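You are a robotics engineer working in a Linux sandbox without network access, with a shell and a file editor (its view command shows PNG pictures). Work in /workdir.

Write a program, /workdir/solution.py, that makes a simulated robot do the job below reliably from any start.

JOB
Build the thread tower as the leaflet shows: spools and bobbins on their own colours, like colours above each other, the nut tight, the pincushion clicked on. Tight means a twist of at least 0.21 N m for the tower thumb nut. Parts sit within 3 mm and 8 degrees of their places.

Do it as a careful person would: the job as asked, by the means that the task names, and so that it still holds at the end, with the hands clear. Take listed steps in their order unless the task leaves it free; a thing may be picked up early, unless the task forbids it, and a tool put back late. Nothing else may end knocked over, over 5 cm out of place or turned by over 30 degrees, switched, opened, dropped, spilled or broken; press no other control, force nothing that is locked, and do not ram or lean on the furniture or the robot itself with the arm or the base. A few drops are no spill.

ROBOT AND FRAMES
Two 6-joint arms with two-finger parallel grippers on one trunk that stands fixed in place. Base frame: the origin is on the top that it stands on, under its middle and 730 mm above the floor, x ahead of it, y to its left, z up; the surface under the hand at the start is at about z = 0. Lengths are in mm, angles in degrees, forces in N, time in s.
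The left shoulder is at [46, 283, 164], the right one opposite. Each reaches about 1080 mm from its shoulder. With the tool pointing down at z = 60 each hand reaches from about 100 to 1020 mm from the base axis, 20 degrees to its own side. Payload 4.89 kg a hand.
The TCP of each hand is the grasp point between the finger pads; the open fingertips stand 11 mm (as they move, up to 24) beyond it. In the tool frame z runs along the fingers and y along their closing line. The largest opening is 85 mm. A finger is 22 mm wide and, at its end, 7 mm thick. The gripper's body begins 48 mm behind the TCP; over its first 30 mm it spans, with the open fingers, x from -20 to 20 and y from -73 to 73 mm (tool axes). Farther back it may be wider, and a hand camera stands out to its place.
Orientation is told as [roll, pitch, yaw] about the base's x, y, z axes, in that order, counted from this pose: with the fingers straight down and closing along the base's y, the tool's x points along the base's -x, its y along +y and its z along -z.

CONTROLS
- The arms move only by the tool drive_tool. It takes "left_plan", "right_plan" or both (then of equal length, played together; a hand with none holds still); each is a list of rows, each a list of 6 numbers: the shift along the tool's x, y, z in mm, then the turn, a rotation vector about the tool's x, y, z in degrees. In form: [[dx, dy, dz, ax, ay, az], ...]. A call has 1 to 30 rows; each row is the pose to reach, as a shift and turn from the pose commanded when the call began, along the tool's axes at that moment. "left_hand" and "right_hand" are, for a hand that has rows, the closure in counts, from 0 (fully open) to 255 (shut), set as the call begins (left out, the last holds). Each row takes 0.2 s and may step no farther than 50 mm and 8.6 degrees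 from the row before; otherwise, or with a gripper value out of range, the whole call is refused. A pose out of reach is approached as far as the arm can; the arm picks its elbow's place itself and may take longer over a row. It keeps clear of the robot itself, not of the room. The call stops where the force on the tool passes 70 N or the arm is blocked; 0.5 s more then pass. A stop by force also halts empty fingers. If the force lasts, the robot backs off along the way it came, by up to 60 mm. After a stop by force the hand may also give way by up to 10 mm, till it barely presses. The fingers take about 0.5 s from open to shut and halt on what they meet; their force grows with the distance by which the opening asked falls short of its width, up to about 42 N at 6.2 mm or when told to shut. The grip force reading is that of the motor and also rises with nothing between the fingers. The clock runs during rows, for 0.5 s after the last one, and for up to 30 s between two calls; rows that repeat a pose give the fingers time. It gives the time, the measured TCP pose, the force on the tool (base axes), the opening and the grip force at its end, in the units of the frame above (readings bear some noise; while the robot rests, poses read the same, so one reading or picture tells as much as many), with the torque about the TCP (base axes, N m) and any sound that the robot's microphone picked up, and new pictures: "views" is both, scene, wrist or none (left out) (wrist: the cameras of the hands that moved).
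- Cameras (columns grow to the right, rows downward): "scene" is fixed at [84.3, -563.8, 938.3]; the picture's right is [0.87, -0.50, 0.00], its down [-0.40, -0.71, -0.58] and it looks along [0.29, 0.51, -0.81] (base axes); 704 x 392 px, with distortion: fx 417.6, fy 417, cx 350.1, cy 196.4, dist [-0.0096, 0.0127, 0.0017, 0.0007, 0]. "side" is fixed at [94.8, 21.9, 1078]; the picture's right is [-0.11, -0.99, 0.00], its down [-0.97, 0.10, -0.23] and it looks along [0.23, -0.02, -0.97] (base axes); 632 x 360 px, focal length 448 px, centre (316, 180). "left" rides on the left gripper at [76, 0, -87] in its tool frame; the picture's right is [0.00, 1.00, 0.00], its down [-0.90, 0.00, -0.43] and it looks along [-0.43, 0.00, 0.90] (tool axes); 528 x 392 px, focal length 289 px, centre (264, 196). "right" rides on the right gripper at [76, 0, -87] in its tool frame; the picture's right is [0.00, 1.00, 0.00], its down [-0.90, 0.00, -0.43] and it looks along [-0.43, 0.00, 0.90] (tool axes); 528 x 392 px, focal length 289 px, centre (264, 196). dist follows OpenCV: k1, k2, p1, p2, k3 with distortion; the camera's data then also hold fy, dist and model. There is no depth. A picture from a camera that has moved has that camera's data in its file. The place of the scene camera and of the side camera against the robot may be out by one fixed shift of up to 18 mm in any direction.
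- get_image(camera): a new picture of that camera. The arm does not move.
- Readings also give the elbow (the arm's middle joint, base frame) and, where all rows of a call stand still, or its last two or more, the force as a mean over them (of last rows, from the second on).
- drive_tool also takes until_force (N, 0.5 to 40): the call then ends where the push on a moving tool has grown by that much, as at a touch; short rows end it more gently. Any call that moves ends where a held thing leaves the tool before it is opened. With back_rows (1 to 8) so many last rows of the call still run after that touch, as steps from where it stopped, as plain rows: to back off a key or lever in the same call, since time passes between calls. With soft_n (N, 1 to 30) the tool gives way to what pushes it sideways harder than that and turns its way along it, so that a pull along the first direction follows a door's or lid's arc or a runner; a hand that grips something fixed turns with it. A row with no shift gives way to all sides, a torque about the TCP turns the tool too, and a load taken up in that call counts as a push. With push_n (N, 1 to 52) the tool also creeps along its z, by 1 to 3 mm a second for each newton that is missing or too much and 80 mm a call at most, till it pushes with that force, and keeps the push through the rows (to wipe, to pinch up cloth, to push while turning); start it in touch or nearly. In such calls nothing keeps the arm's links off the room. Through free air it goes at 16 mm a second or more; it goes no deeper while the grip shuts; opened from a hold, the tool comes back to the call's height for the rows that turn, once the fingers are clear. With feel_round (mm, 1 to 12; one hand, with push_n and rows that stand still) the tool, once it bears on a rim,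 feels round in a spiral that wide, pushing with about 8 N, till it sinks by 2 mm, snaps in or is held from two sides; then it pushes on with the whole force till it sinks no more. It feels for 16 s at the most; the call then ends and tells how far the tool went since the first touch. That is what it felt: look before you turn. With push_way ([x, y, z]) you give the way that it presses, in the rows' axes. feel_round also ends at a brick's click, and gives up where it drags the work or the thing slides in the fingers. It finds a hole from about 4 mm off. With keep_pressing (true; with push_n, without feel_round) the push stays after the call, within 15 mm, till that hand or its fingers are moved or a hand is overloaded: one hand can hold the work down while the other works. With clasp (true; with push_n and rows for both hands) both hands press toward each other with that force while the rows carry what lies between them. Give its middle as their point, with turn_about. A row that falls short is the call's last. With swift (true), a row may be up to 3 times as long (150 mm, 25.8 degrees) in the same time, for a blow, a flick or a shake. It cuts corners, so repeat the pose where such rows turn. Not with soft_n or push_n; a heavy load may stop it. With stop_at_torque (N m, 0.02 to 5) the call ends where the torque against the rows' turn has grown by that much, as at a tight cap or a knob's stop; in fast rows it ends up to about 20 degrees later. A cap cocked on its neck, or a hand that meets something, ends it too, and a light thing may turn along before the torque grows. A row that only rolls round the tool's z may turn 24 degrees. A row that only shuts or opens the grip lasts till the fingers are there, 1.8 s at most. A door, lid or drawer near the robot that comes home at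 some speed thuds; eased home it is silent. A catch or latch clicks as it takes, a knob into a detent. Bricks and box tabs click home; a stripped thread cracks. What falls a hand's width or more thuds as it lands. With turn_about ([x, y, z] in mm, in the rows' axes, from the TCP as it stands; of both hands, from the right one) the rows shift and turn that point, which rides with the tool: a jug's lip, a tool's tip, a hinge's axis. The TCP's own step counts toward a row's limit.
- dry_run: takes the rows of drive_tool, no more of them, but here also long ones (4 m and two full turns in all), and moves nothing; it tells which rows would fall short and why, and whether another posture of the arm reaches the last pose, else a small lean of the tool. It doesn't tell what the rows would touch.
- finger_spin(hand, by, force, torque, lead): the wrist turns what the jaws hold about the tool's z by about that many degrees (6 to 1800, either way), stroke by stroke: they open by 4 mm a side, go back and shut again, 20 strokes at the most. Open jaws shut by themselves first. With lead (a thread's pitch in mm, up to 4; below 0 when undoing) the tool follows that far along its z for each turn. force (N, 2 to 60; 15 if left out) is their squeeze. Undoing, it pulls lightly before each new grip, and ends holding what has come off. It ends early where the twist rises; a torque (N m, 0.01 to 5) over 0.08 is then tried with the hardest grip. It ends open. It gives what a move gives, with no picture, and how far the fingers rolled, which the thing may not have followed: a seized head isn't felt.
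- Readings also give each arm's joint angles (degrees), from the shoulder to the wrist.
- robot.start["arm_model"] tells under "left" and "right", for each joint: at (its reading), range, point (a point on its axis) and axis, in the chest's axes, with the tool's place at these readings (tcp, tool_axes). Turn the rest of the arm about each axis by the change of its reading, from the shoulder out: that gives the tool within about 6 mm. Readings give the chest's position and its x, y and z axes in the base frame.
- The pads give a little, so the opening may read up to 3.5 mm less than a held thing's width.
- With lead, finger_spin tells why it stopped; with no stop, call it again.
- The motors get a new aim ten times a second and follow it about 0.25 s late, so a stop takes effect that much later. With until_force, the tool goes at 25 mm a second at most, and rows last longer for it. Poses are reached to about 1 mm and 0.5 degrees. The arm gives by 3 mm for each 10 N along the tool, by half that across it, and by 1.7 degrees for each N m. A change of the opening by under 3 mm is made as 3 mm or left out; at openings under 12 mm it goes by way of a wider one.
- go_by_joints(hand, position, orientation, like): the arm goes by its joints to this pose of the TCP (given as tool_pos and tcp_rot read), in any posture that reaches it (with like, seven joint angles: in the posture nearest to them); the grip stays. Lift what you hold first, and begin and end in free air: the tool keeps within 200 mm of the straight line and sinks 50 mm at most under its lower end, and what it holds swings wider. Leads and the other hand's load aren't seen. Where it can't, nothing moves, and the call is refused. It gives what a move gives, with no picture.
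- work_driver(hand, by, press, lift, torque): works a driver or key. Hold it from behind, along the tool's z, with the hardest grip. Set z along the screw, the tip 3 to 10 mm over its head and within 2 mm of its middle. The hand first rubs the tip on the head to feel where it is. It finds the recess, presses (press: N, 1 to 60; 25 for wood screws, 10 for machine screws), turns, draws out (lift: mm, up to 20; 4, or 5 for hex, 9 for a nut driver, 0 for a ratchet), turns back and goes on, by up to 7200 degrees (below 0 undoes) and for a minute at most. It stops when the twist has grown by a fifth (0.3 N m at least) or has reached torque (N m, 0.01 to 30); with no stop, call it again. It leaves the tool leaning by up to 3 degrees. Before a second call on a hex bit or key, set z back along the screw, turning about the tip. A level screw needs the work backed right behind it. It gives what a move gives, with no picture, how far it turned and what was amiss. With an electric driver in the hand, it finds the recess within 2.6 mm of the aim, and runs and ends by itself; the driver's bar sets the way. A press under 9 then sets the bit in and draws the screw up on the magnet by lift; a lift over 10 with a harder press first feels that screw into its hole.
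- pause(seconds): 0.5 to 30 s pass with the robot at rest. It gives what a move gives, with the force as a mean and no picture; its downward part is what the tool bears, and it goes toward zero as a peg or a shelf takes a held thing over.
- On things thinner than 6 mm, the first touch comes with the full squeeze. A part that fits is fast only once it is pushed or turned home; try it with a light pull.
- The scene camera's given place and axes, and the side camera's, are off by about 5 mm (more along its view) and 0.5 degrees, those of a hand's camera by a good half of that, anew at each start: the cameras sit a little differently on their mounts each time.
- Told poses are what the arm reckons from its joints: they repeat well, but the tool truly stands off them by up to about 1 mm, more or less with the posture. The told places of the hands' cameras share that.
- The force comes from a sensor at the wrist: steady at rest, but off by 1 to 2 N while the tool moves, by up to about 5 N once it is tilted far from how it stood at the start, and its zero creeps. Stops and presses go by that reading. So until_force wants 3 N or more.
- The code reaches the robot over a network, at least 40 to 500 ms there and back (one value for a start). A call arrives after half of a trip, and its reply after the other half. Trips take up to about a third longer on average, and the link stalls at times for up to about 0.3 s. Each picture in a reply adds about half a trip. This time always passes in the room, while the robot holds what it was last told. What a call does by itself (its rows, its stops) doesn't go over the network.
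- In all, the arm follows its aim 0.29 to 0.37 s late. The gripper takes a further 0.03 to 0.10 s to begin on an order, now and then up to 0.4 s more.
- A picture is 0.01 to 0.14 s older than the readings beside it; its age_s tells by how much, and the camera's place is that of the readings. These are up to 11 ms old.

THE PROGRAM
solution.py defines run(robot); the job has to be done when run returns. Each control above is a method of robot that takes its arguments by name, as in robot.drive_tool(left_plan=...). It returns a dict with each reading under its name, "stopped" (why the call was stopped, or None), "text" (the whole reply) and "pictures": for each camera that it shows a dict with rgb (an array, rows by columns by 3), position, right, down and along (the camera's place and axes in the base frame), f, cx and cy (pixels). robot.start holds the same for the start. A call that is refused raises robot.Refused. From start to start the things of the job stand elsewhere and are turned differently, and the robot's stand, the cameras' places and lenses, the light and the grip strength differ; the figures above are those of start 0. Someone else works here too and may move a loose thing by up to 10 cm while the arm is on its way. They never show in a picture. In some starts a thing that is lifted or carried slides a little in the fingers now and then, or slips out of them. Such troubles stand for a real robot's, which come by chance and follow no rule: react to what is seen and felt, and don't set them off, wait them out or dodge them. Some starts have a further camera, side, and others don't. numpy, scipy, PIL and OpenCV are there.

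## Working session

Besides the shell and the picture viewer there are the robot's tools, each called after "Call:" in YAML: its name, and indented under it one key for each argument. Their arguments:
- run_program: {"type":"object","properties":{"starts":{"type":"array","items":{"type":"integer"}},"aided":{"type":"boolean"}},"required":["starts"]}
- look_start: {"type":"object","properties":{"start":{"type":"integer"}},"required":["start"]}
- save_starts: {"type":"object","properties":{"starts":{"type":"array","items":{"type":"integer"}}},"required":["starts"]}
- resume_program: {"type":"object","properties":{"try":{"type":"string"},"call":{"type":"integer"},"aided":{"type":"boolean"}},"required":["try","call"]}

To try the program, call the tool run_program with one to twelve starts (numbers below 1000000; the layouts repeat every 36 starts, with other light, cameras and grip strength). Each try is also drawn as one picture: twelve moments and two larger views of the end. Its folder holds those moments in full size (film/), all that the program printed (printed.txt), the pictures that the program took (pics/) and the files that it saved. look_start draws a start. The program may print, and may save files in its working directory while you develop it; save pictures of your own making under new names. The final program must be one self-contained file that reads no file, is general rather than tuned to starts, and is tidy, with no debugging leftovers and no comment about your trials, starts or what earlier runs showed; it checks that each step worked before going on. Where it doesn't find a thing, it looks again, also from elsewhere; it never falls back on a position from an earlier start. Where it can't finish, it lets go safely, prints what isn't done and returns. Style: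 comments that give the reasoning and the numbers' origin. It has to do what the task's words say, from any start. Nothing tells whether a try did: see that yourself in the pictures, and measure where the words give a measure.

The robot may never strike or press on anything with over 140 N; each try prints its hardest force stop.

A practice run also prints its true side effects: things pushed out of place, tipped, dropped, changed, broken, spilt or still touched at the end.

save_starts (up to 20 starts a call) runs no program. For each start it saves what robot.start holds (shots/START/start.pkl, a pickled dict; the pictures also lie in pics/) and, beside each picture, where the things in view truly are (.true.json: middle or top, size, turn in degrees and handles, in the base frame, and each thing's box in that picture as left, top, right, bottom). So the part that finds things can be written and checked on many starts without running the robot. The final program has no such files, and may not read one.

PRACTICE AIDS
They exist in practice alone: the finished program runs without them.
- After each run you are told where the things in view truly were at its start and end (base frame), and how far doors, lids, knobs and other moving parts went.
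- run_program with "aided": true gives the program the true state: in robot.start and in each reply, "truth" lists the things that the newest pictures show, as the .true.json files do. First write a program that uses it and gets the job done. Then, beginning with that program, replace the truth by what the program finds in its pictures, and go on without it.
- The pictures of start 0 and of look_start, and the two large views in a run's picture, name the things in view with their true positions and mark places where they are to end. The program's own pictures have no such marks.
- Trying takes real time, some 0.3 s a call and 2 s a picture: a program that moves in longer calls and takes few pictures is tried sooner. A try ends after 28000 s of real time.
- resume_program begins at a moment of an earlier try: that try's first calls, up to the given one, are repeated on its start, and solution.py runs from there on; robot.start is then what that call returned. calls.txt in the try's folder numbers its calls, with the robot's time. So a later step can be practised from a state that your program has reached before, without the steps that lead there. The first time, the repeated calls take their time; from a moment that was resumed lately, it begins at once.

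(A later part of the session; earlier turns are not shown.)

```bash
cd /workdir && sed -n 290,328p src/p1.py; cat src/p2.py
```

```text
        merit = np.sqrt(middle) * (middle >= before) * (middle > after) * np.exp(-0.5 * (steps / reach) ** 2)
        best = np.arange(len(pixels)), merit.argmax(1)
        bend = np.minimum(before[best] - 2 * middle[best] + after[best], -1e-6)
        found = merit[best] > 0
        distance = np.where(found, steps[best[1]] + 0.125 * (before[best] - after[best]) / bend, 0)
        return distance, np.clip(1.5 * self.across(pixels + distance[:, None] * normals, normals), 0, 1) * found

    def across(self, pixels, normals):
        """1 where a clear edge crosses the normal squarely, -1 where it runs along it."""
        return (self.field.take(self.cells(*pixels.T)) * (normals[:, 0] - 1j * normals[:, 1]) ** 2).real


def fit_outlines(views, outlines, to_cameras, spread, reach):
    """Find the numbers for which the outlines lie on the pictures' edges.

    to_cameras(numbers) gives the part's pose in each camera; the numbers start at 0 and are
    expected within spread.  Returns them and the share of the outlines that found its edge.
    """
    numbers, spread = np.zeros(len(spread)), np.asarray(spread, float)
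    used = [index for index, edges in enumerate(outlines) if edges.shape[1]]
    if not used:
        return numbers, 0.0
    ends = np.cumsum([outlines[index].shape[1] for index in used])[:-1]

    def project(values, ahead=0.0):
        poses = to_cameras(values)
        return np.vstack([views[index].pixels(apply(poses[index], outlines[index][0] + ahead * outlines[index][1]))
                          for index in used])

    for span in np.geomspace(reach, 1.5, 5):
        pixels = project(numbers)
        normals = (project(numbers, 0.001) - pixels)[:, ::-1] * [1, -1]
        normals /= norm(normals, axis=1, keepdims=True) + 1e-12
        distance, clarity = np.hstack([views[index].nearest_edges(*piece, span) for index, *piece
                                       in zip(used, np.split(pixels, ends), np.split(normals, ends))])
        slopes = np.stack([((project(numbers + 0.01 * unit) - pixels) * normals).sum(1) / 0.01
                           for unit in np.eye(len(numbers))], 1)
        step = np.zeros(len(numbers))
        for scale in span / np.array([1, 2, 3, 4, 4]):


# ----------------------------------------------------------------- the arms
# The pose of a hand is [x, y, z, yaw, lean] of its grip point.  It leans about the line along
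# which the jaws close, so the pads always stand upright; at a positive lean the camera rises.

GRIP_DEPTH = 12.0  # the grip point lies midway between the TCP and the shut fingertips
HAND_TO_TOOL = shifted(GRIP_DEPTH * UP) @ np.diag([-1.0, 1, -1, 1])
HAND_EYE = np.array([-76.0, 0, 87 + GRIP_DEPTH])
# Balls (x, y, z, radius) round the camera, the palm, the gripper's body and the wrist.
HAND_BALLS = np.array([(-80, 0, 109, 32)] + [(0, y, 80, 20) for y in (-44, -22, 0, 22, 44)] + [(26, 0, 103, 27)]
                      + [(0, 0, z, 42) for z in (130, 165, 200)] + [(0, 0, 254, 55)], float)
WALLS = (700, -650)  # x of the wall ahead and y of the one on the right, until the trays tell where the robot stands
SHELF = 725          # z of its underside
OPENINGS, COUNTS = (0, 18.5, 31.2, 41.3, 52.3, 68.4, 85.2), (255, 200, 160, 130, 100, 50, 0)


class Trouble(Exception):
    """A step went wrong in a way that a fresh look and a new try may mend."""


class GiveUp(Exception):
    """The job can't be finished."""


def hand_frame(pose):
    pose = np.asarray(pose, float)
    return frame(pose[..., :3], pose[..., 3], pose[..., 4])


def hand_pose(matrix):
    return np.r_[matrix[:3, 3], azimuth(matrix[:3, 1]) - 90, np.degrees(np.arctan2(-matrix[2, 0], matrix[2, 2]))]


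def raised(pose, height):
    return pose + height * np.eye(5)[2]


def along(corners, step, turn=8):
    """Poses along a chain of straight legs, at most step mm and turn degrees apart, without the first."""
    legs = []
    for start, end in zip(corners, corners[1:]):
        count = int(np.ceil(max(norm((end - start)[:3]) / step, norm((end - start)[3:]) / turn)))
        legs.append(np.linspace(start, end, count + 1)[1:])
    return np.vstack(legs) if sum(map(len, legs)) else np.array(corners[-1:])


def placed_balls(poses, balls):
    centres = apply(hand_frame(poses), balls[:, :3])
    return np.dstack([centres, np.broadcast_to(balls[:, 3], centres.shape[:2])])


def gaps(balls, cylinders):
    """For each pose, ball and cylinder near by: the gap sideways, and the gap above the cylinder."""
    x, y, z, size = np.moveaxis(balls[..., None].astype(np.float32), 2, 0)
    cylinders = np.array(cylinders, np.float32)
    reach = cylinders[:, 2:3] + 100
    near = ((cylinders[:, :2] > [x.min(), y.min()] - reach) & (cylinders[:, :2] < [x.max(), y.max()] + reach)).all(1)
    at_x, at_y, radius, _, top = cylinders[near].T
    return np.hypot(x - at_x, y - at_y) - size - radius, z - size - top


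class Arm:
    def __init__(self, robot, side):
        self.robot, self.side = robot, side
        self.sign = 1 if side == "left" else -1
        self.shoulder = np.add(robot.start["arm_model"][side]["point"][0], robot.start["chest position"])
        self.mount = np.eye(4)     # how the camera sits, against how it is told to
        self.offset = np.zeros(3)  # from this arm's own reckoning to the frame shared by both
        self.balance = np.ones(3)  # gains that take the camera's colour cast out
        self.walls = WALLS
        self.held = None           # the part in the jaws, with its pose in the hand's frame
        self.held_width = 0.0      # what they read as they closed on it
        self.heard = ""            # the sounds since this was last cleared
        self.hold_ups = 0          # routes in a row that it could not finish
        self.read(robot.start)
        self.aim, self.readings = self.told_tool, 1

    def read(self, reply):
        turn = Rotation.from_euler("xyz", reply[self.side + "_tcp_rot"], degrees=True).as_rotvec(degrees=True)
        self.told_tool = shifted(reply[self.side + "_tool_pos"], turn) @ np.diag([-1.0, 1, -1, 1])
        self.opening = reply[self.side + "_gripper_width"]
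        self.force = norm(reply[self.side + "_contact_force"])
        self.torque = reply[self.side + "_ft_torque"][2]
        self.heard += str(reply.get("heard", ""))
        return reply

    def hand_of(self, tool):
        return shifted(self.offset) @ tool @ inverse(HAND_TO_TOOL)

    @property
    def hand(self):
        """The frame of the hand as measured."""
        return self.hand_of(self.told_tool)

    @property
    def pose(self):
        """The pose of the hand as commanded."""
        return self.unwound(hand_pose(self.hand_of(self.aim)))

    @property
    def load(self):
        """The held part where it is now."""
        return Part(self.held.kind, self.hand @ self.held.pose, self.held.colour)

    # The lengths below are those of the robot's arm model: upper arm 425, forearm 392, wrist
    # links 133 and 100, wrist to TCP 242.  The upper arm and the wrist stand out to the inner side.

    def pan(self, poses):
        """The direction of the arm's plane, and the wrist as seen from the shoulder."""
        wrist = apply(hand_frame(poses), (242 + GRIP_DEPTH) * UP) - self.shoulder
        swing = np.degrees(np.arcsin(133.3 / np.maximum(norm(wrist[..., :2], axis=-1), 133.3)))
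        return azimuth(wrist) + self.sign * swing, wrist

    def unwound(self, poses):
        """The same poses with the yaw counted within the wrist's range, so that no move crosses its end."""
        poses, pan = np.array(poses, float), self.pan(poses)[0]
        poses[..., 3] = pan + wrapped(poses[..., 3] - pan)
        return poses

    def links(self, poses):
        """From the shoulder: the elbow, the forearm's end, and the arm's inner side."""
        pan, wrist = self.pan(poses)
        inward = heading(pan - 90 * self.sign)
        forward = np.cross(heading(pan + 90), hand_frame(poses)[:, :3, 2])
        end = wrist - 100 * forward / norm(forward, axis=1, keepdims=True) - 133.3 * inward
        span = norm(end, axis=1)
        slope = (np.arctan2(end[:, 2], (end * heading(pan)).sum(1))
                 + np.arccos(np.clip((425 ** 2 - 392 ** 2 + span ** 2) / (2 * 425 * span), -1, 1)))[:, None]
        return 425 * (np.cos(slope) * heading(pan) + np.sin(slope) * UP), end, inward

    def housings(self, poses):
        """Balls round the first two wrist joints, for each pose."""
        _, end, inward = self.links(poses)
        centres = self.shoulder + np.stack([end, end + 133.3 * inward], 1)
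        return np.dstack([centres, np.full(centres.shape[:2], 60)])

    def slack(self, poses):
        """How far (mm or degrees) each pose stays from the arm's limits, the robot's own body and the room."""
        elbow, end, inward = self.links(poses)
        pan, wrist = self.pan(poses)
        span = norm(end, axis=1)
        # Leaning far out of the arm's plane, the hand lines up with the elbow's axis and folds under the forearm.
        sideways = np.degrees(np.arcsin(np.abs((hand_frame(poses)[:, :3, 2] * inward).sum(1))))
        margins = [span - 152, 790 - span, norm(wrist[:, :2], axis=1) - 190,
                   3 * (163 - np.abs(poses[:, 3] - pan)), 3 * (52 - sideways)]
        balls = placed_balls(poses, np.vstack([HAND_BALLS, [(0, y, 25, 15) for y in (-20, 20)]]))
        x, y, z, size = np.hstack([balls, self.housings(poses)]).T
        margins += [(room - size).min(0) - 25 for room in (self.walls[0] - x, y - self.walls[1], SHELF - z)]
        trunk = -self.shoulder
        for start, way, radius in ((0 * UP, -164 * UP, 72), (0 * UP, 150 * inward, 72),
                                   (138 * inward, elbow, 72), (elbow, end - elbow, 65), (trunk, 1000 * UP, 35)):
            offset, way = balls[..., :3] - self.shoulder - start[..., None, :], way[..., None, :]
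            share = np.clip((offset * way).sum(2) / (way * way).sum(-1), 0, 1)
            margins.append((norm(offset - share[..., None] * way, axis=2) - balls[..., 3] - radius).min(1))
        return np.min(margins, 0)

    def balls(self, poses, opening, held=None):
        """Balls that outline the fingers, the hand, the wrist and a held part, for each pose."""
        corners = finger_sections(opening)[:, :-1]
        points = np.concatenate([corners, (corners[:, :, :2] + corners[:, :, 2:]) / 2], 2).reshape(-1, 3)
        points = apply(HAND_TO_TOOL, points)
        if held:
            ring = held.kind.radius * heading(np.arange(0, 360, 20))
            points = np.vstack([points, apply(held.pose, np.vstack([0.4 * ring, ring, ring + held.kind.height * UP]))])
        balls = placed_balls(poses, np.vstack([np.c_[points, np.zeros(len(points))], HAND_BALLS]))
        return np.hstack([balls, self.housings(poses)])

    def crowding(self, poses, opening, cylinders, held=None):
        """A cost for each pose that grows as the hand nears things or the arm its limits; endless where it can't be."""
        slack = self.slack(poses)
        cost = np.full(len(poses), np.inf)
        if (slack > 0).any():
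            gap = np.maximum(*gaps(self.balls(poses[slack > 0], opening, held), cylinders)).min(1)
            squeeze = np.clip(1 - gap / 14, 0, 1) ** 2
            cost[slack > 0] = np.where((gap < 0.5).any(1), np.inf, 10 * np.sqrt((squeeze ** 2).sum(1)) + squeeze.sum(1))
        return cost + np.clip(1 - slack / 25, 0, 1) ** 2

    def rows(self, poses):
        """The poses as rows of drive_tool.  A turn that passes 180 degrees counts on, instead of flipping."""
        tools = inverse(self.aim) @ shifted(-self.offset) @ hand_frame(poses) @ HAND_TO_TOOL
        rows = np.c_[tools[:, :3, 3], Rotation.from_matrix(tools[:, :3, :3]).as_rotvec(degrees=True)]
        for before, turn in zip(rows[:, 3:], rows[1:, 3:]):
            if norm(turn - before) > 180:
                turn *= 1 - 360 / norm(turn)
        return rows.tolist()

    def objection(self, corners):
        """What the robot's own check has against a chain of poses; empty if nothing."""
        try:
            text = self.robot.dry_run(**{self.side + "_plan": self.rows(along(corners, 400, 40))})["text"]
        except self.robot.Refused as refusal:
            trace("dry refused", refusal)  # dev
            return f"refused: {refusal}"
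        if "short" in text: trace("dry", corners[-1], text)  # dev
        return text if "short" in text else ""

    def route(self, way, cylinders, opening):
        """Corners of a clear route to a way's first pose: up, across and down.  None if the arm can't go it all.

        Close to its own base the arm has no room to turn the hand, so it may first have to swing out.
        """
        start, goal = self.pose, way[0]
        for distance, lift in ((0, 0), (290, 0), (340, 0), (0, 90), (340, 90), (400, 90)):
            stops = [start]
            for pose in (start, goal):
                outward = pose[:2] - self.shoulder[:2]
                if norm(outward) < distance:
                    stops.append(self.unwound(np.r_[self.shoulder[:2] + outward * distance / norm(outward), pose[2:]]))
            corners = [start]
            for first, second in zip(stops, stops[1:] + [goal]):
                poses = along([first, second], 10)
                aside, above = gaps(self.balls(poses, opening, self.held), cylinders)
                level = np.max(np.where(aside < 12, poses[:, 2, None, None] - above, 0), initial=0) + 14 + lift
                corners += [raised(pose, max(0, level - pose[2])) for pose in (corners[-1], second)]
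            corners.append(goal)
            if self.slack(along(corners, 20)).min() > min(0, *self.slack(np.array([start, goal]))) - 3:
                objection = self.objection(corners + list(way[1:]))
                if not objection:
                    return corners
                if "no clear posture" in objection:
                    break  # the way's end itself is out of reach
        return None

    def drive(self, poses, opening=None, **options):
        """One call of drive_tool through these poses."""
        if opening is not None:
            options[self.side + "_hand"] = int(np.interp(opening, OPENINGS, COUNTS))
        rows = self.rows(poses)
        while norm(rows[0][3:]) > 8.5:  # a stop may have left the tool askew
            rows.insert(0, [0.7 * value for value in rows[0]])
        reply = self.read(self.robot.drive_tool(**{self.side + "_plan": rows}, **options))
        self.aim = self.aim @ shifted(rows[-1][:3], rows[-1][3:])
        # Rows count from the commanded pose, which is never told.  The tool lands up to
        # 0.6 mm beside it, so a running mean of the readings knows it better than the last one.
        miss = inverse(self.aim) @ self.told_tool
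        self.readings = 1 if reply["stopped"] or "push_n" in options or norm(miss[:3, 3]) > 3 else self.readings + 1
        share = max(0.3, 1 / self.readings)
        turn = Rotation.from_matrix(miss[:3, :3]).as_rotvec(degrees=True)
        self.aim = self.aim @ shifted(share * miss[:3, 3], share * turn)
        trace("   drive", self.side[0], poses[-1], len(rows), "miss", miss[:3, 3], "F", reply[self.side + "_contact_force"], "w", self.opening, {k: v for k, v in options.items() if k != "push_way"}, extras(reply))  # dev
        if self.held and self.opening < 0.6 * self.held_width:  # they have closed on nothing, or on the peg
            lost, self.held = self.held, None
            self.jaws(self.held_width)
            raise Trouble(f"the {lost.name} slipped out of the fingers")
        return reply

    def move(self, goal, step=30, **options):
        """Go straight to a pose.  Returns why the arm stopped short, if it did."""
        poses = along([self.pose, self.unwound(goal)], step)
        for piece in np.array_split(poses, int(np.ceil(len(poses) / 21))):  # under half a turn a call
            stopped = self.drive(piece, **options)["stopped"]
            if stopped:
                return stopped
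        return None

    def follow(self, corners, opening):
        """Go along a route, coming to rest at each corner so that the lagging arm doesn't cut it.

        The jaws take the new opening on the way across, when they are clear of everything.
        After a hold-up the arm creeps, and stops at the first touch.
        """
        care = {"step": 5, "until_force": 12} if self.hold_ups else {}
        for index, corner in enumerate(corners):
            change = opening if index == 2 and opening and abs(opening - self.opening) > 1 else None
            if change or np.abs(corner - self.pose).max() > 0.5:
                stopped = self.move(corner, opening=change, **care)
                if self.force > 10:  # twice what a tilt can make the sensor read
                    stopped = "it met something"
                if not stopped and norm(self.hand[:3, 3] - corner[:3]) > 4:
                    stopped = self.move(corner, **care)
                if stopped or norm(self.hand[:3, 3] - corner[:3]) > 8:
                    self.hold_ups += 1
                    verdict = Trouble if self.hold_ups < 3 else GiveUp
                    raise verdict(f"the {self.side} arm was held up: {stopped or 'out of reach'}")
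        self.hold_ups = 0

    def begin_one(self, ways, cylinders, opening=None):
        """Go to the start of the first way (a chain of poses) that the arm can go.  Returns its index, or None."""
        for index, way in enumerate(ways):
            corners = self.route(self.unwound(way), cylinders, max(self.opening, opening or 0))
            if corners:
                self.follow(corners, opening)
                return index
        return None

    def go(self, goal, cylinders, opening=None):
        if self.begin_one([[goal]], cylinders, opening) is None:
            raise Trouble(f"the {self.side} arm has no clear way")

    def jaws(self, opening):
        self.drive([self.pose], opening)

    def look(self):
        return View(self.drive([self.pose], views="wrist")["pictures"][self.side], self)

    def press(self, force, **options):
        """Bear straight down with this force."""
        reply = self.drive([self.pose] * 4, push_n=force, push_way=(-self.aim[2, :3]).tolist(), **options)
        if not reply["stopped"]:  # the commanded pose stays deeper than the tool: the arm gives 0.3 mm a newton
            self.aim = shifted(-0.3 * reply[self.side + "_contact_force"][2] * UP) @ self.aim

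    def spin(self, **options):
        reply = self.read(self.robot.finger_spin(hand=self.side, **options))
        self.aim, self.readings = self.told_tool, 1
        trace("   spin", self.pose, reply[self.side + "_ft_torque"], extras(reply))  # dev
        return reply
```

```bash
cd /workdir && sed -n 1,420p src/p3.py
```

```text
# ------------------------------------------------------- what stands where

@dataclass(frozen=True)
class Step:
    """One picture of the leaflet: which parts go where."""
    kind: Kind
    host: Kind     # the part that gives the place
    height: float  # of the seat above the host's foot
    entry: float   # of the top of the peg or rod above the seat


STEPS = (Step(SPOOL, BASE, 22, 33), Step(LONG, BASE, 22, 164), Step(TIER, BASE, 86, 100),
         Step(BOBBIN, TIER, 8, 15), Step(SHORT, BASE, 112, 74), Step(TOP, BASE, 140, 46),
         Step(NUT, BASE, 166, 20), Step(THIMBLE, TOP, 6.5, 12), Step(CUSHION, BASE, 177, 9))


def carry(group, pose):
    """Move some parts together, so that the first one comes to this pose."""
    motion = pose @ inverse(group[0].pose)
    for part in group:
        part.pose = motion @ part.pose


def cheapest(costs, count):
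    """The indices of so many of the lowest finite costs."""
    return np.argsort(costs)[:min(count, np.isfinite(costs).sum())]


class Bench:
    """What is known of the things on the table, and the looking that keeps it true."""

    def __init__(self, robot):
        self.arms = [Arm(robot, side) for side in ("left", "right")]
        self.active = None   # the arm that may be near the tower
        self.tower = []      # the base and what is on it
        self.loose = []      # the parts that wait
        self.middle = 0.0    # y of the line between the two trays
        self.trays = {}      # the area of each arm's tray
        self.furniture = []  # cylinders for the trays' rims and what stands beside them
        self.felt = []       # cylinders where the fingers have met something unseen
        self.searches = 0

    @property
    def base(self):
        return self.tower[0]

    @property
    def parts(self):
        return self.tower + self.loose

    @property
    def hosts(self):
        """The base, and the tiers that are on it."""
        return [part for part in self.tower if part.kind.spots]

    def built(self, kind):
        return [part for part in self.tower if part.kind is kind]

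    def lacking(self, kind):
        """How many parts of a kind are not accounted for."""
        return kind.count - sum(part.kind is kind for part in self.parts)

    def obstacles(self, but=None):
        table = [(400, 0, 2000, 0, 0)]
        return table + cylinders_of(self.parts, but) + self.furniture + self.felt

    def ground(self, places):
        """The height of what lies under each place: the table, a tray's floor, the base, a spool or a tier."""
        places, heights = places[..., :2], np.zeros(places.shape[:-1])
        for low, high in self.trays.values():
            heights[((places > low) & (places < high)).all(-1)] = LEVELS[1]
        for part in self.tower:
            if part.kind.spots or part.kind is SPOOL:
                radius, top = part.kind.body[0]
                heights[norm(places - part.place[:2], axis=-1) < radius] = part.place[2] + top
        return heights

    def open_ground(self, place):
        """Whether a part can be there: on the table, but not in the basket, the leaflet's pictures or the robot."""
        taken = [(*arm.shoulder[:2], 70) for arm in self.arms] + [(0, 0, 50)]
        taken += [(x, y, radius) for x, y, radius, _, top in self.furniture if top > RIM_TOP]
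        ahead, right = self.active.walls
        on_table = 0 < place[0] < ahead - 30 and right + 30 < place[1] < 700
        return on_table and all(norm(place[:2] - (x, y)) > radius for x, y, radius in taken)

    def other(self, arm):
        return self.arms[arm is self.arms[0]]

    def park(self, arm):
        """Out to its own side, where the hand is clear of the tower and its camera still sees it."""
        arm.go([400, 400 * arm.sign, 268, -100 * arm.sign, -15], self.obstacles(), OPENINGS[-1])

    def use(self, arm):
        """One arm works at a time, so the two never meet."""
        if self.active is not arm:
            self.park(self.other(arm))
        self.active = arm
        return arm

    def use_arm_for(self, place):
        return self.use(self.arms[0 if place[1] > self.middle else 1])

    def look_at(self, target, yaw, lean=0, distance=330):
        """A picture of the target from the pose nearest to the wanted one.  The right arm mirrors the yaw."""
        arm, obstacles = self.active, self.obstacles()
        turns, leans = (values.ravel() for values in np.meshgrid(np.arange(-180, 180, 15), np.arange(-20, 31, 10)))
        poses = np.c_[np.zeros((len(turns), 3)), yaw * arm.sign + turns, leans]
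        # 20 degrees off the fingers' direction lies the middle of what they leave free.
        poses[:, :3] = target - apply(hand_frame(poses), HAND_EYE - distance * frame(lean=-20)[:3, 2])
        poses, opening = arm.unwound(poses), None if arm.held else OPENINGS[-1]
        costs = arm.crowding(poses, opening or arm.opening, obstacles, arm.held)
        costs += np.hypot(turns, 2 * (leans - lean)) / 30
        arm.begin_one(poses[cheapest(costs, 20), None], obstacles, opening)
        return arm.look()

    def look_round(self, target, distance):
        """Pictures of a target from three sides, and from other ones than the last time."""
        self.searches += 1
        return [self.look_at(target, yaw + 30 * (self.searches % 3), 0, distance) for yaw in (30, -60, -150)]

    # ---- the first look round

    def find_base(self, arm):
        """Find the base, and use its discs as a target to calibrate this arm's camera on."""
        self.use(arm)
        ahead = np.array([(300, 0, 0), (260, 150, 0), (260, -150, 0), (450, 0, 0)])
        for guess in [part.place for part in self.tower] + list(ahead):
            view = self.look_at(guess, -45, 0, 400)
            found = candidates(BASE, [view], square(guess, 180), levels=(0,))
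            if not found or found[0].quality < 0.55:
                continue
            views = [view] + [self.look_at(found[0].place + 40 * UP, yaw, lean)
                              for yaw, lean in ((-115, 0), (-35, -20), (45, 20))]
            base = calibrate(arm, views, found[0])
            trace("base", arm.side, base.place, base.yaw, base.quality, arm.mount[:3, 3])  # dev
            if base.quality > 0.7 and measure(base, views[-1:]).quality > 0.7:
                turn_to_orange(base, views)
                return base
        raise GiveUp("the base is nowhere to be seen")

    def furnish(self, arm, corners, grey):
        """Note a tray, its rim (8 wide), and what stands beside it: the basket, or the leaflet and the walls."""
        low, high = self.trays[arm] = corners.min(0), corners.max(0)
        arm.balance = grey.mean() / grey
        outer = corners + 4 * np.sign(corners - corners.mean(0))
        self.furniture += [(x, y, 4, 0, RIM_TOP) for start, end in zip(outer, np.roll(outer, 1, 0))
                           for x, y in np.linspace(start, end, 44, endpoint=False)]
        if arm.sign > 0:  # the basket, 220 by 200 and with its cloth 80 high, begins 58 beside the left tray
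            self.furniture += [(low[0] + x, high[1] + y, 30, 0, 80)
                               for x in range(18, 190, 28) for y in range(85, 240, 30)]
        else:             # the leaflet leans back from the right tray's far rim by 0.63 of its height
            self.furniture += [(high[0] + 45 + 0.63 * z, y, 25, 0, z + 15)
                               for z in range(0, 270, 30) for y in np.arange(low[1] - 40, high[1] + 50, 30)]
            arm.walls = self.other(arm).walls = high[0] + 262, low[1] - 288

    def admit(self, part, views):
        """Count a measured part among the loose ones, if it is really there and one like it is lacking."""
        kind = part.kind
        if (not self.lacking(kind) or not self.open_ground(part.middle) or conviction(part, views, self.parts) < 0
                or crowds(kind, part.tilt, part.middle, self.parts)):
            return False
        if kind.count == len(COLOURS):
            misfits = np.abs(wrapped(tint(part, views, self.parts)[0] - HUES))
            misfits[[other.colour for other in self.parts if other.kind is kind]] = np.inf
            part.colour = misfits.argmin()
            if misfits.min() > 18:  # glare and shade shift hues by up to 10; red and orange lie 20 apart
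                trace("bad colour", part.kind.name, part.place, tint(part, views, self.parts))  # dev
                return False
        if kind is TIER:
            turn_to_orange(part, views)
        self.loose.append(part)
        trace("admit", part.name, part.middle, "q %.2f shown %.2f tilt %.0f" % (part.quality, part.shown, part.tilt))  # dev
        return True

    def survey(self, arm, twist=0):
        """Look over an arm's tray and the table round it from four sides.  Big parts claim their places first."""
        self.use(arm)
        y = self.middle + 275 * arm.sign
        area = square(np.array([350, y]), np.array([250, 220]))
        views = [self.look_at((x, y, 0), yaw + twist, 0, distance)
                 for x, yaw, distance in ((350, 60, 360), (280, 0, 330), (440, 0, 330), (350, -70, 360))]
        tray = arm not in self.trays and find_tray(views, area)
        if tray:
            self.furnish(arm, *tray)
        for kind in filter(self.lacking, LOOSE_KINDS):
            for part in candidates(kind, views, area, self.parts, [self.ground] if arm in self.trays else LEVELS):
                self.admit(part, views)

    def get_bearings(self):
        left, right = self.arms
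        self.tower = [self.find_base(right)]
        self.middle = self.base.place[1]
        self.survey(right)
        base = self.find_base(left)
        # The arms' reckonings differ by a mm or two; more than that means that the base was moved.
        if norm(base.place - self.base.place) < 5:
            left.offset = self.base.place - base.place
        else:
            self.tower = [base]
        self.survey(left)
        for arm in self.arms:  # what isn't known can't be kept clear of
            if arm not in self.trays or any(map(self.lacking, LOOSE_KINDS)):
                self.survey(arm, 35)
            if arm in self.trays and any(map(self.lacking, LOOSE_KINDS)):
                self.search_round(np.mean(self.trays[arm], 0))

    # ---- parts that have fallen or been moved

    def inspect(self, guess):
        """Look at a likely part from close by.  Admit it, as it stands, lies or leans, if it is really there."""
        kind, views = guess.kind, self.look_round(guess.middle, 230)
        area, others = square(guess.middle, 15), self.parts
        resting, leaning = (candidates(kind, views, area, others, [self.ground], tilts, 2)[:3]
                            for tilts in ((0, *kind.falls), (25, 50, 70, 110, 150)))
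        free = [measure(part, views, others, spread=(3, 3, 3, 10, 10, 10)) for part in resting + leaning]
        free = [part for part in free if part.bottom > self.ground(part.middle) - 1.5]
        # A free fit always matches a little better, so a part at rest on the flat gets a head start.
        part = max(resting + free, key=lambda part: part.quality + 0.12 * (part in resting), default=guess)
        trace("inspect", kind.name, guess.middle, "guess %.2f/%.0f" % (guess.quality, guess.tilt), ["%.2f/%.0f" % (p.quality, p.tilt) for p in resting[:3]], ["%.2f/%.0f" % (p.quality, p.tilt) for p in free], part.middle - guess.middle, "conv %.2f" % conviction(part, views, others), truth(part))  # dev
        if part.upright:
            part.pose = frame(part.place, part.yaw)
        return part is not guess and self.admit(part, views)

    def search_round(self, place):
        """Look at the ground round a place: forget the parts that have left, and find those that are lacking."""
        self.use_arm_for(place)
        views = self.look_round(np.r_[place[:2], 0], 340)
        for part in list(self.loose):
            seen = measure(part, views, self.parts)
            if seen.shown > 1.2 and (seen.quality < 0.5 * part.quality or norm(seen.middle - part.middle) > 3):
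                trace("gone", part.name, seen.place - part.place, "q %.2f shown %.2f" % (seen.quality, seen.shown))  # dev
                self.loose.remove(part)
        for kind in filter(self.lacking, LOOSE_KINDS):
            guesses = candidates(kind, views, square(place, 200), self.parts, [self.ground], (0, *kind.falls), 25)
            guesses = [guess for guess in guesses if self.open_ground(guess.middle)]
            doubts, tried = [-conviction(guess, views, self.parts) for guess in guesses], []
            for doubt, guess in sorted(zip(doubts, guesses), key=lambda pair: pair[0]):
                fresh = all(norm(guess.middle - other.middle) > 15 for other in tried + self.parts)
                if self.lacking(kind) and len(tried) < 3 and doubt < 0.2 and fresh and not self.inspect(guess):
                    tried.append(guess)

    def waiting(self, kind):
        """The loose parts of a kind.  If none is known, go over both trays again, and then over the whole table."""
        arms = self.arms if kind in (SPOOL, BOBBIN, LONG, SHORT) else self.arms[::-1]
        searches = [(self.survey, arm) for arm in arms]
        searches += [(self.search_round, np.array([x, self.middle + arm.sign * y])) for arm in arms
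                     for x, y in ((330, 270), (170, 130), (480, 100), (540, 340), (300, 480))]
        while not any(part.kind is kind for part in self.loose):
            if not searches:
                raise GiveUp(f"a {kind.name} is nowhere to be found")
            search, where = searches.pop(0)
            search(where)
        return [part for part in self.loose if part.kind is kind]

    def check_loose(self, view, target):
        """Measure the target afresh, and make sure that it and its neighbours are still in their places."""
        for part in sorted(self.loose, key=lambda part: part is not target):
            summit = np.r_[part.middle[:2], part.top]
            if norm((part.place - target.place)[:2]) > 130 or hidden(summit[None], view.eye, self.furniture).any():
                continue
            seen = measure(part, [view], self.parts, reach=5.0)
            if part is target or seen.shown > 0.8 and seen.quality < 0.5: trace("hover", part.name, part is target, seen.place - part.place, round(wrapped(seen.yaw - part.yaw), 1), "q %.2f shown %.2f" % (seen.quality, seen.shown))  # dev
            if part is target and seen.quality > 0.5 * part.quality:
                part.pose = seen.pose
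            elif part is target and seen.shown > 0.3 or seen.shown > 0.9 and seen.quality < 0.3 * part.quality:
                self.loose.remove(part)
                raise Trouble(f"the {part.name} has been moved")

    # ---- the tower

    def storey(self, host):
        """The base or a tier, and the parts on its pegs."""
        kinds = [step.kind for step in STEPS if step.host is host.kind and step.kind.count > 1]
        return [host] + [part for part in self.tower if part.kind in kinds]

    def adjust(self, group, views, spread):
        """Move a group of the tower's parts to where the views show them.  Returns whether they do."""
        hiding = self.tower + ([self.active.load] if self.active.held else [])
        seen = measure(group[0], views, hiding, group[1:], spread=spread)
        trace("tower" if group is self.tower else "  storey " + seen.name, seen.place - group[0].place, round(wrapped(seen.yaw - group[0].yaw), 2), "q %.2f shown %.2f" % (seen.quality, seen.shown), truth(seen))  # dev
        if seen.quality < 0.5 or seen.shown < 0.05:
            return False
        seen.pose[2, 3] = group[0].place[2]
        carry(group, seen.pose)
        return True

    def sight_tower(self, views):
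        """Bring the whole tower, and then each storey within its play on the rod, to where the views show it."""
        if not self.adjust(self.tower, views, (3, 3, 0.3, 0, 0, 2)):
            return False
        for host in self.hosts:
            self.adjust(self.storey(host), views, (0, 0, 0, 0, 0, 2))
        return True

    def sight_on_peg(self, part, entry):
        """A part of the tower as it is seen, at whatever height on its peg."""
        others, spread = [other for other in self.tower if other is not part], (1, 1, 0, 0, 0, 2)
        fit = measure_turn if part.kind.spots else measure
        seen = fit(part, [self.active.look()], others, spread=spread)
        # To the slanting camera, a part that sits 3 mm too high seems to stand 1.6 mm farther off.
        if seen.quality > 0.5 and norm(seen.place - part.place) < 1.5:
            return seen
        trace("doubt", part.name, seen.place - part.place, "q %.2f shown %.2f" % (seen.quality, seen.shown))  # dev
        views = self.look_round(part.middle, 250)
        self.sight_tower(views)
        tries = [fit(Part(part.kind, shifted(rise * UP) @ part.pose, part.colour), views, others, spread=spread)
                 for rise in np.arange(0, entry + 4, 4)]
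        trace("rises", ["%.2f" % p.quality for p in tries[:5]])  # dev
        return max(tries, key=lambda seen: seen.quality * (seen.shown > 0.4) + 0.05 * (seen is tries[0]))

    def is_missing(self, part, views):
        """Whether the views show a part's peg bare.  Seated, it matches by over 0.5; its disc alone by about 0.2."""
        seen = measure(part, views, self.tower, spread=(0.3, 0.3, 0, 0, 0, 0), reach=2.0)
        trace("review", part.name, seen.place - part.place, "q %.2f shown %.2f" % (seen.quality, seen.shown))  # dev
        return seen.shown > 0.6 and seen.quality < 0.42

    def review(self):
        """Look at the tower from all round.  A part that seems to be off its peg gets a closer look."""
        views = [self.look_at(self.base.place + 90 * UP, yaw, -10, 300) for yaw in (90, 0, -90, -180)]
        if not self.sight_tower(views):
            self.refind_tower()
        for part in self.tower:
            if part.kind.count > 1 and self.is_missing(part, views):
                inward = azimuth(self.base.place - part.place) * self.active.sign
                if self.is_missing(part, [self.look_at(part.middle, inward + turn, -10, 230) for turn in (-45, 0, 45)]):
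                    self.tower.remove(part)
                    raise Trouble(f"the {part.name} has left its peg")

    def refind_tower(self):
        """The tower doesn't show where it was: find its uppermost ring of discs again."""
        mark = (self.built(TIER) or self.tower)[0]
        views = self.look_round(self.base.place + 70 * UP, 340)
        if self.sight_tower(views):
            return
        found = candidates(mark.kind, views, square(mark.place, 150), levels=mark.place[2:])
        if not found or found[0].quality < 0.5:
            raise Trouble("the tower can't be made out")
        turn_to_orange(found[0], views)
        carry(self.tower, found[0].pose @ inverse(mark.pose) @ self.base.pose)
        self.sight_tower(views)


# ------------------------------------------------------------------ the job

NUT_SEAT = 159     # the nut slides to 166, where its thread takes; the rest is screwed
NUT_PITCH = 1.25   # M8
NUT_RUN = 1980     # it turns freely for just under six turns; this is five and a half
NUT_TIGHT = 0.27   # N m: the 0.21 asked for, and the 0.06 by which the reading wavers
NUT_TWIST = 0.3    # N m at which a stroke stops
NUT_STROKE = np.array([0, 0, -NUT_PITCH / 6, -60, 0])  # a sixth of a turn
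JAW_ROOM = 13      # how much wider than a part the jaws open
TIGHT_ROOM = 7     # the same in a cramped place: a close look is good to 1.5 mm, and so is the arm
FLOOR_GAP = 1.5    # what the fingertips keep off the ground; poses are good to 1 mm
LEANS = (0, 10, -10, 20, -20, 30, -30, 35, -35, 40, 45, 50)
LOW_LEANS = np.arange(-45.0, 76, 5)  # near the ground: from where the camera would touch it to where the wrist would
SYMMETRY = {TIER: 360, TOP: 180}     # the tiers have to be turned like the base; all else is round
REVIEW_AFTER = (BOBBIN, TOP, NUT, CUSHION)  # each makes the pegs below harder to get at, or may shake them
PATIENCE = 24      # moves in a row that add nothing: enough to take ten parts off and put them back


@dataclass
class Grasp:
    cost: float
    take: np.ndarray  # the hand's pose as the jaws close
    width: float      # what they should then read
    yaw: float        # how the hand is to stand when it sets the part
    lean: float
    room: float = JAW_ROOM


def corner_depth(lean):
    """How far the lowest corner of the 22 mm wide fingertips lies under the grip point."""
    return GRIP_DEPTH * np.cos(np.radians(lean)) + 11 * np.abs(np.sin(np.radians(lean)))


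def grips(part, yaws, leans):
    """Hand poses that hold a part: a standing one at its grip height, a fallen one about its middle."""
    kind, (yaws, leans) = part.kind, np.broadcast_arrays(yaws, leans)
    if part.upright:
        heights = part.bottom + kind.tip + corner_depth(leans)
    else:
        heights = np.maximum(part.middle[2], part.bottom + FLOOR_GAP + corner_depth(leans))
    return np.c_[np.tile(part.middle[:2], (len(yaws), 1)), heights, yaws, leans]


def above(pose, part):
    """The pose raised so that the fingertips clear the part by 30 mm and the camera sees all of it."""
    return np.r_[pose[:2], part.top + 32 + corner_depth(pose[4]), pose[3:]]


class Job(Bench):
    """The handling of the parts, in the leaflet's order."""

    def __init__(self, robot):
        super().__init__(robot)
        self.nut_run = NUT_RUN  # what is left of it
        self.tight = False
        self.tried = []         # the grips since the tower last grew
        self.reviewed = None    # the uppermost part when the tower was last found whole

    # ---- taking

    def approach(self, part, grasps):
        """Bring the open jaws over a part for the best grasp that the arm can reach.  Returns that grasp, or None."""
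        for grasp in grasps:  # what has just failed is better tried from another side
            grasp.cost += 8 * sum(norm((grasp.take - take) / [5, 5, 20, 40, 40]) < 1 for take in self.tried)
        for grasp in sorted(grasps, key=lambda grasp: grasp.cost)[:100]:
            way = [above(grasp.take, part), grasp.take]
            if self.active.begin_one([way], self.obstacles(), grasp.width + grasp.room) is not None:
                trace("grasp", part.name, round(grasp.cost, 2), grasp.take, grasp.width, grasp.yaw, grasp.lean, "tilt %.0f" % part.tilt)  # dev
                return grasp
        return None

    def take(self, part, grasp):
        """From above a part: look at it once more, go down, and close the jaws on it."""
        arm, planned_at = self.active, part.middle
        self.tried.append(grasp.take)
        self.check_loose(arm.look(), part)
```

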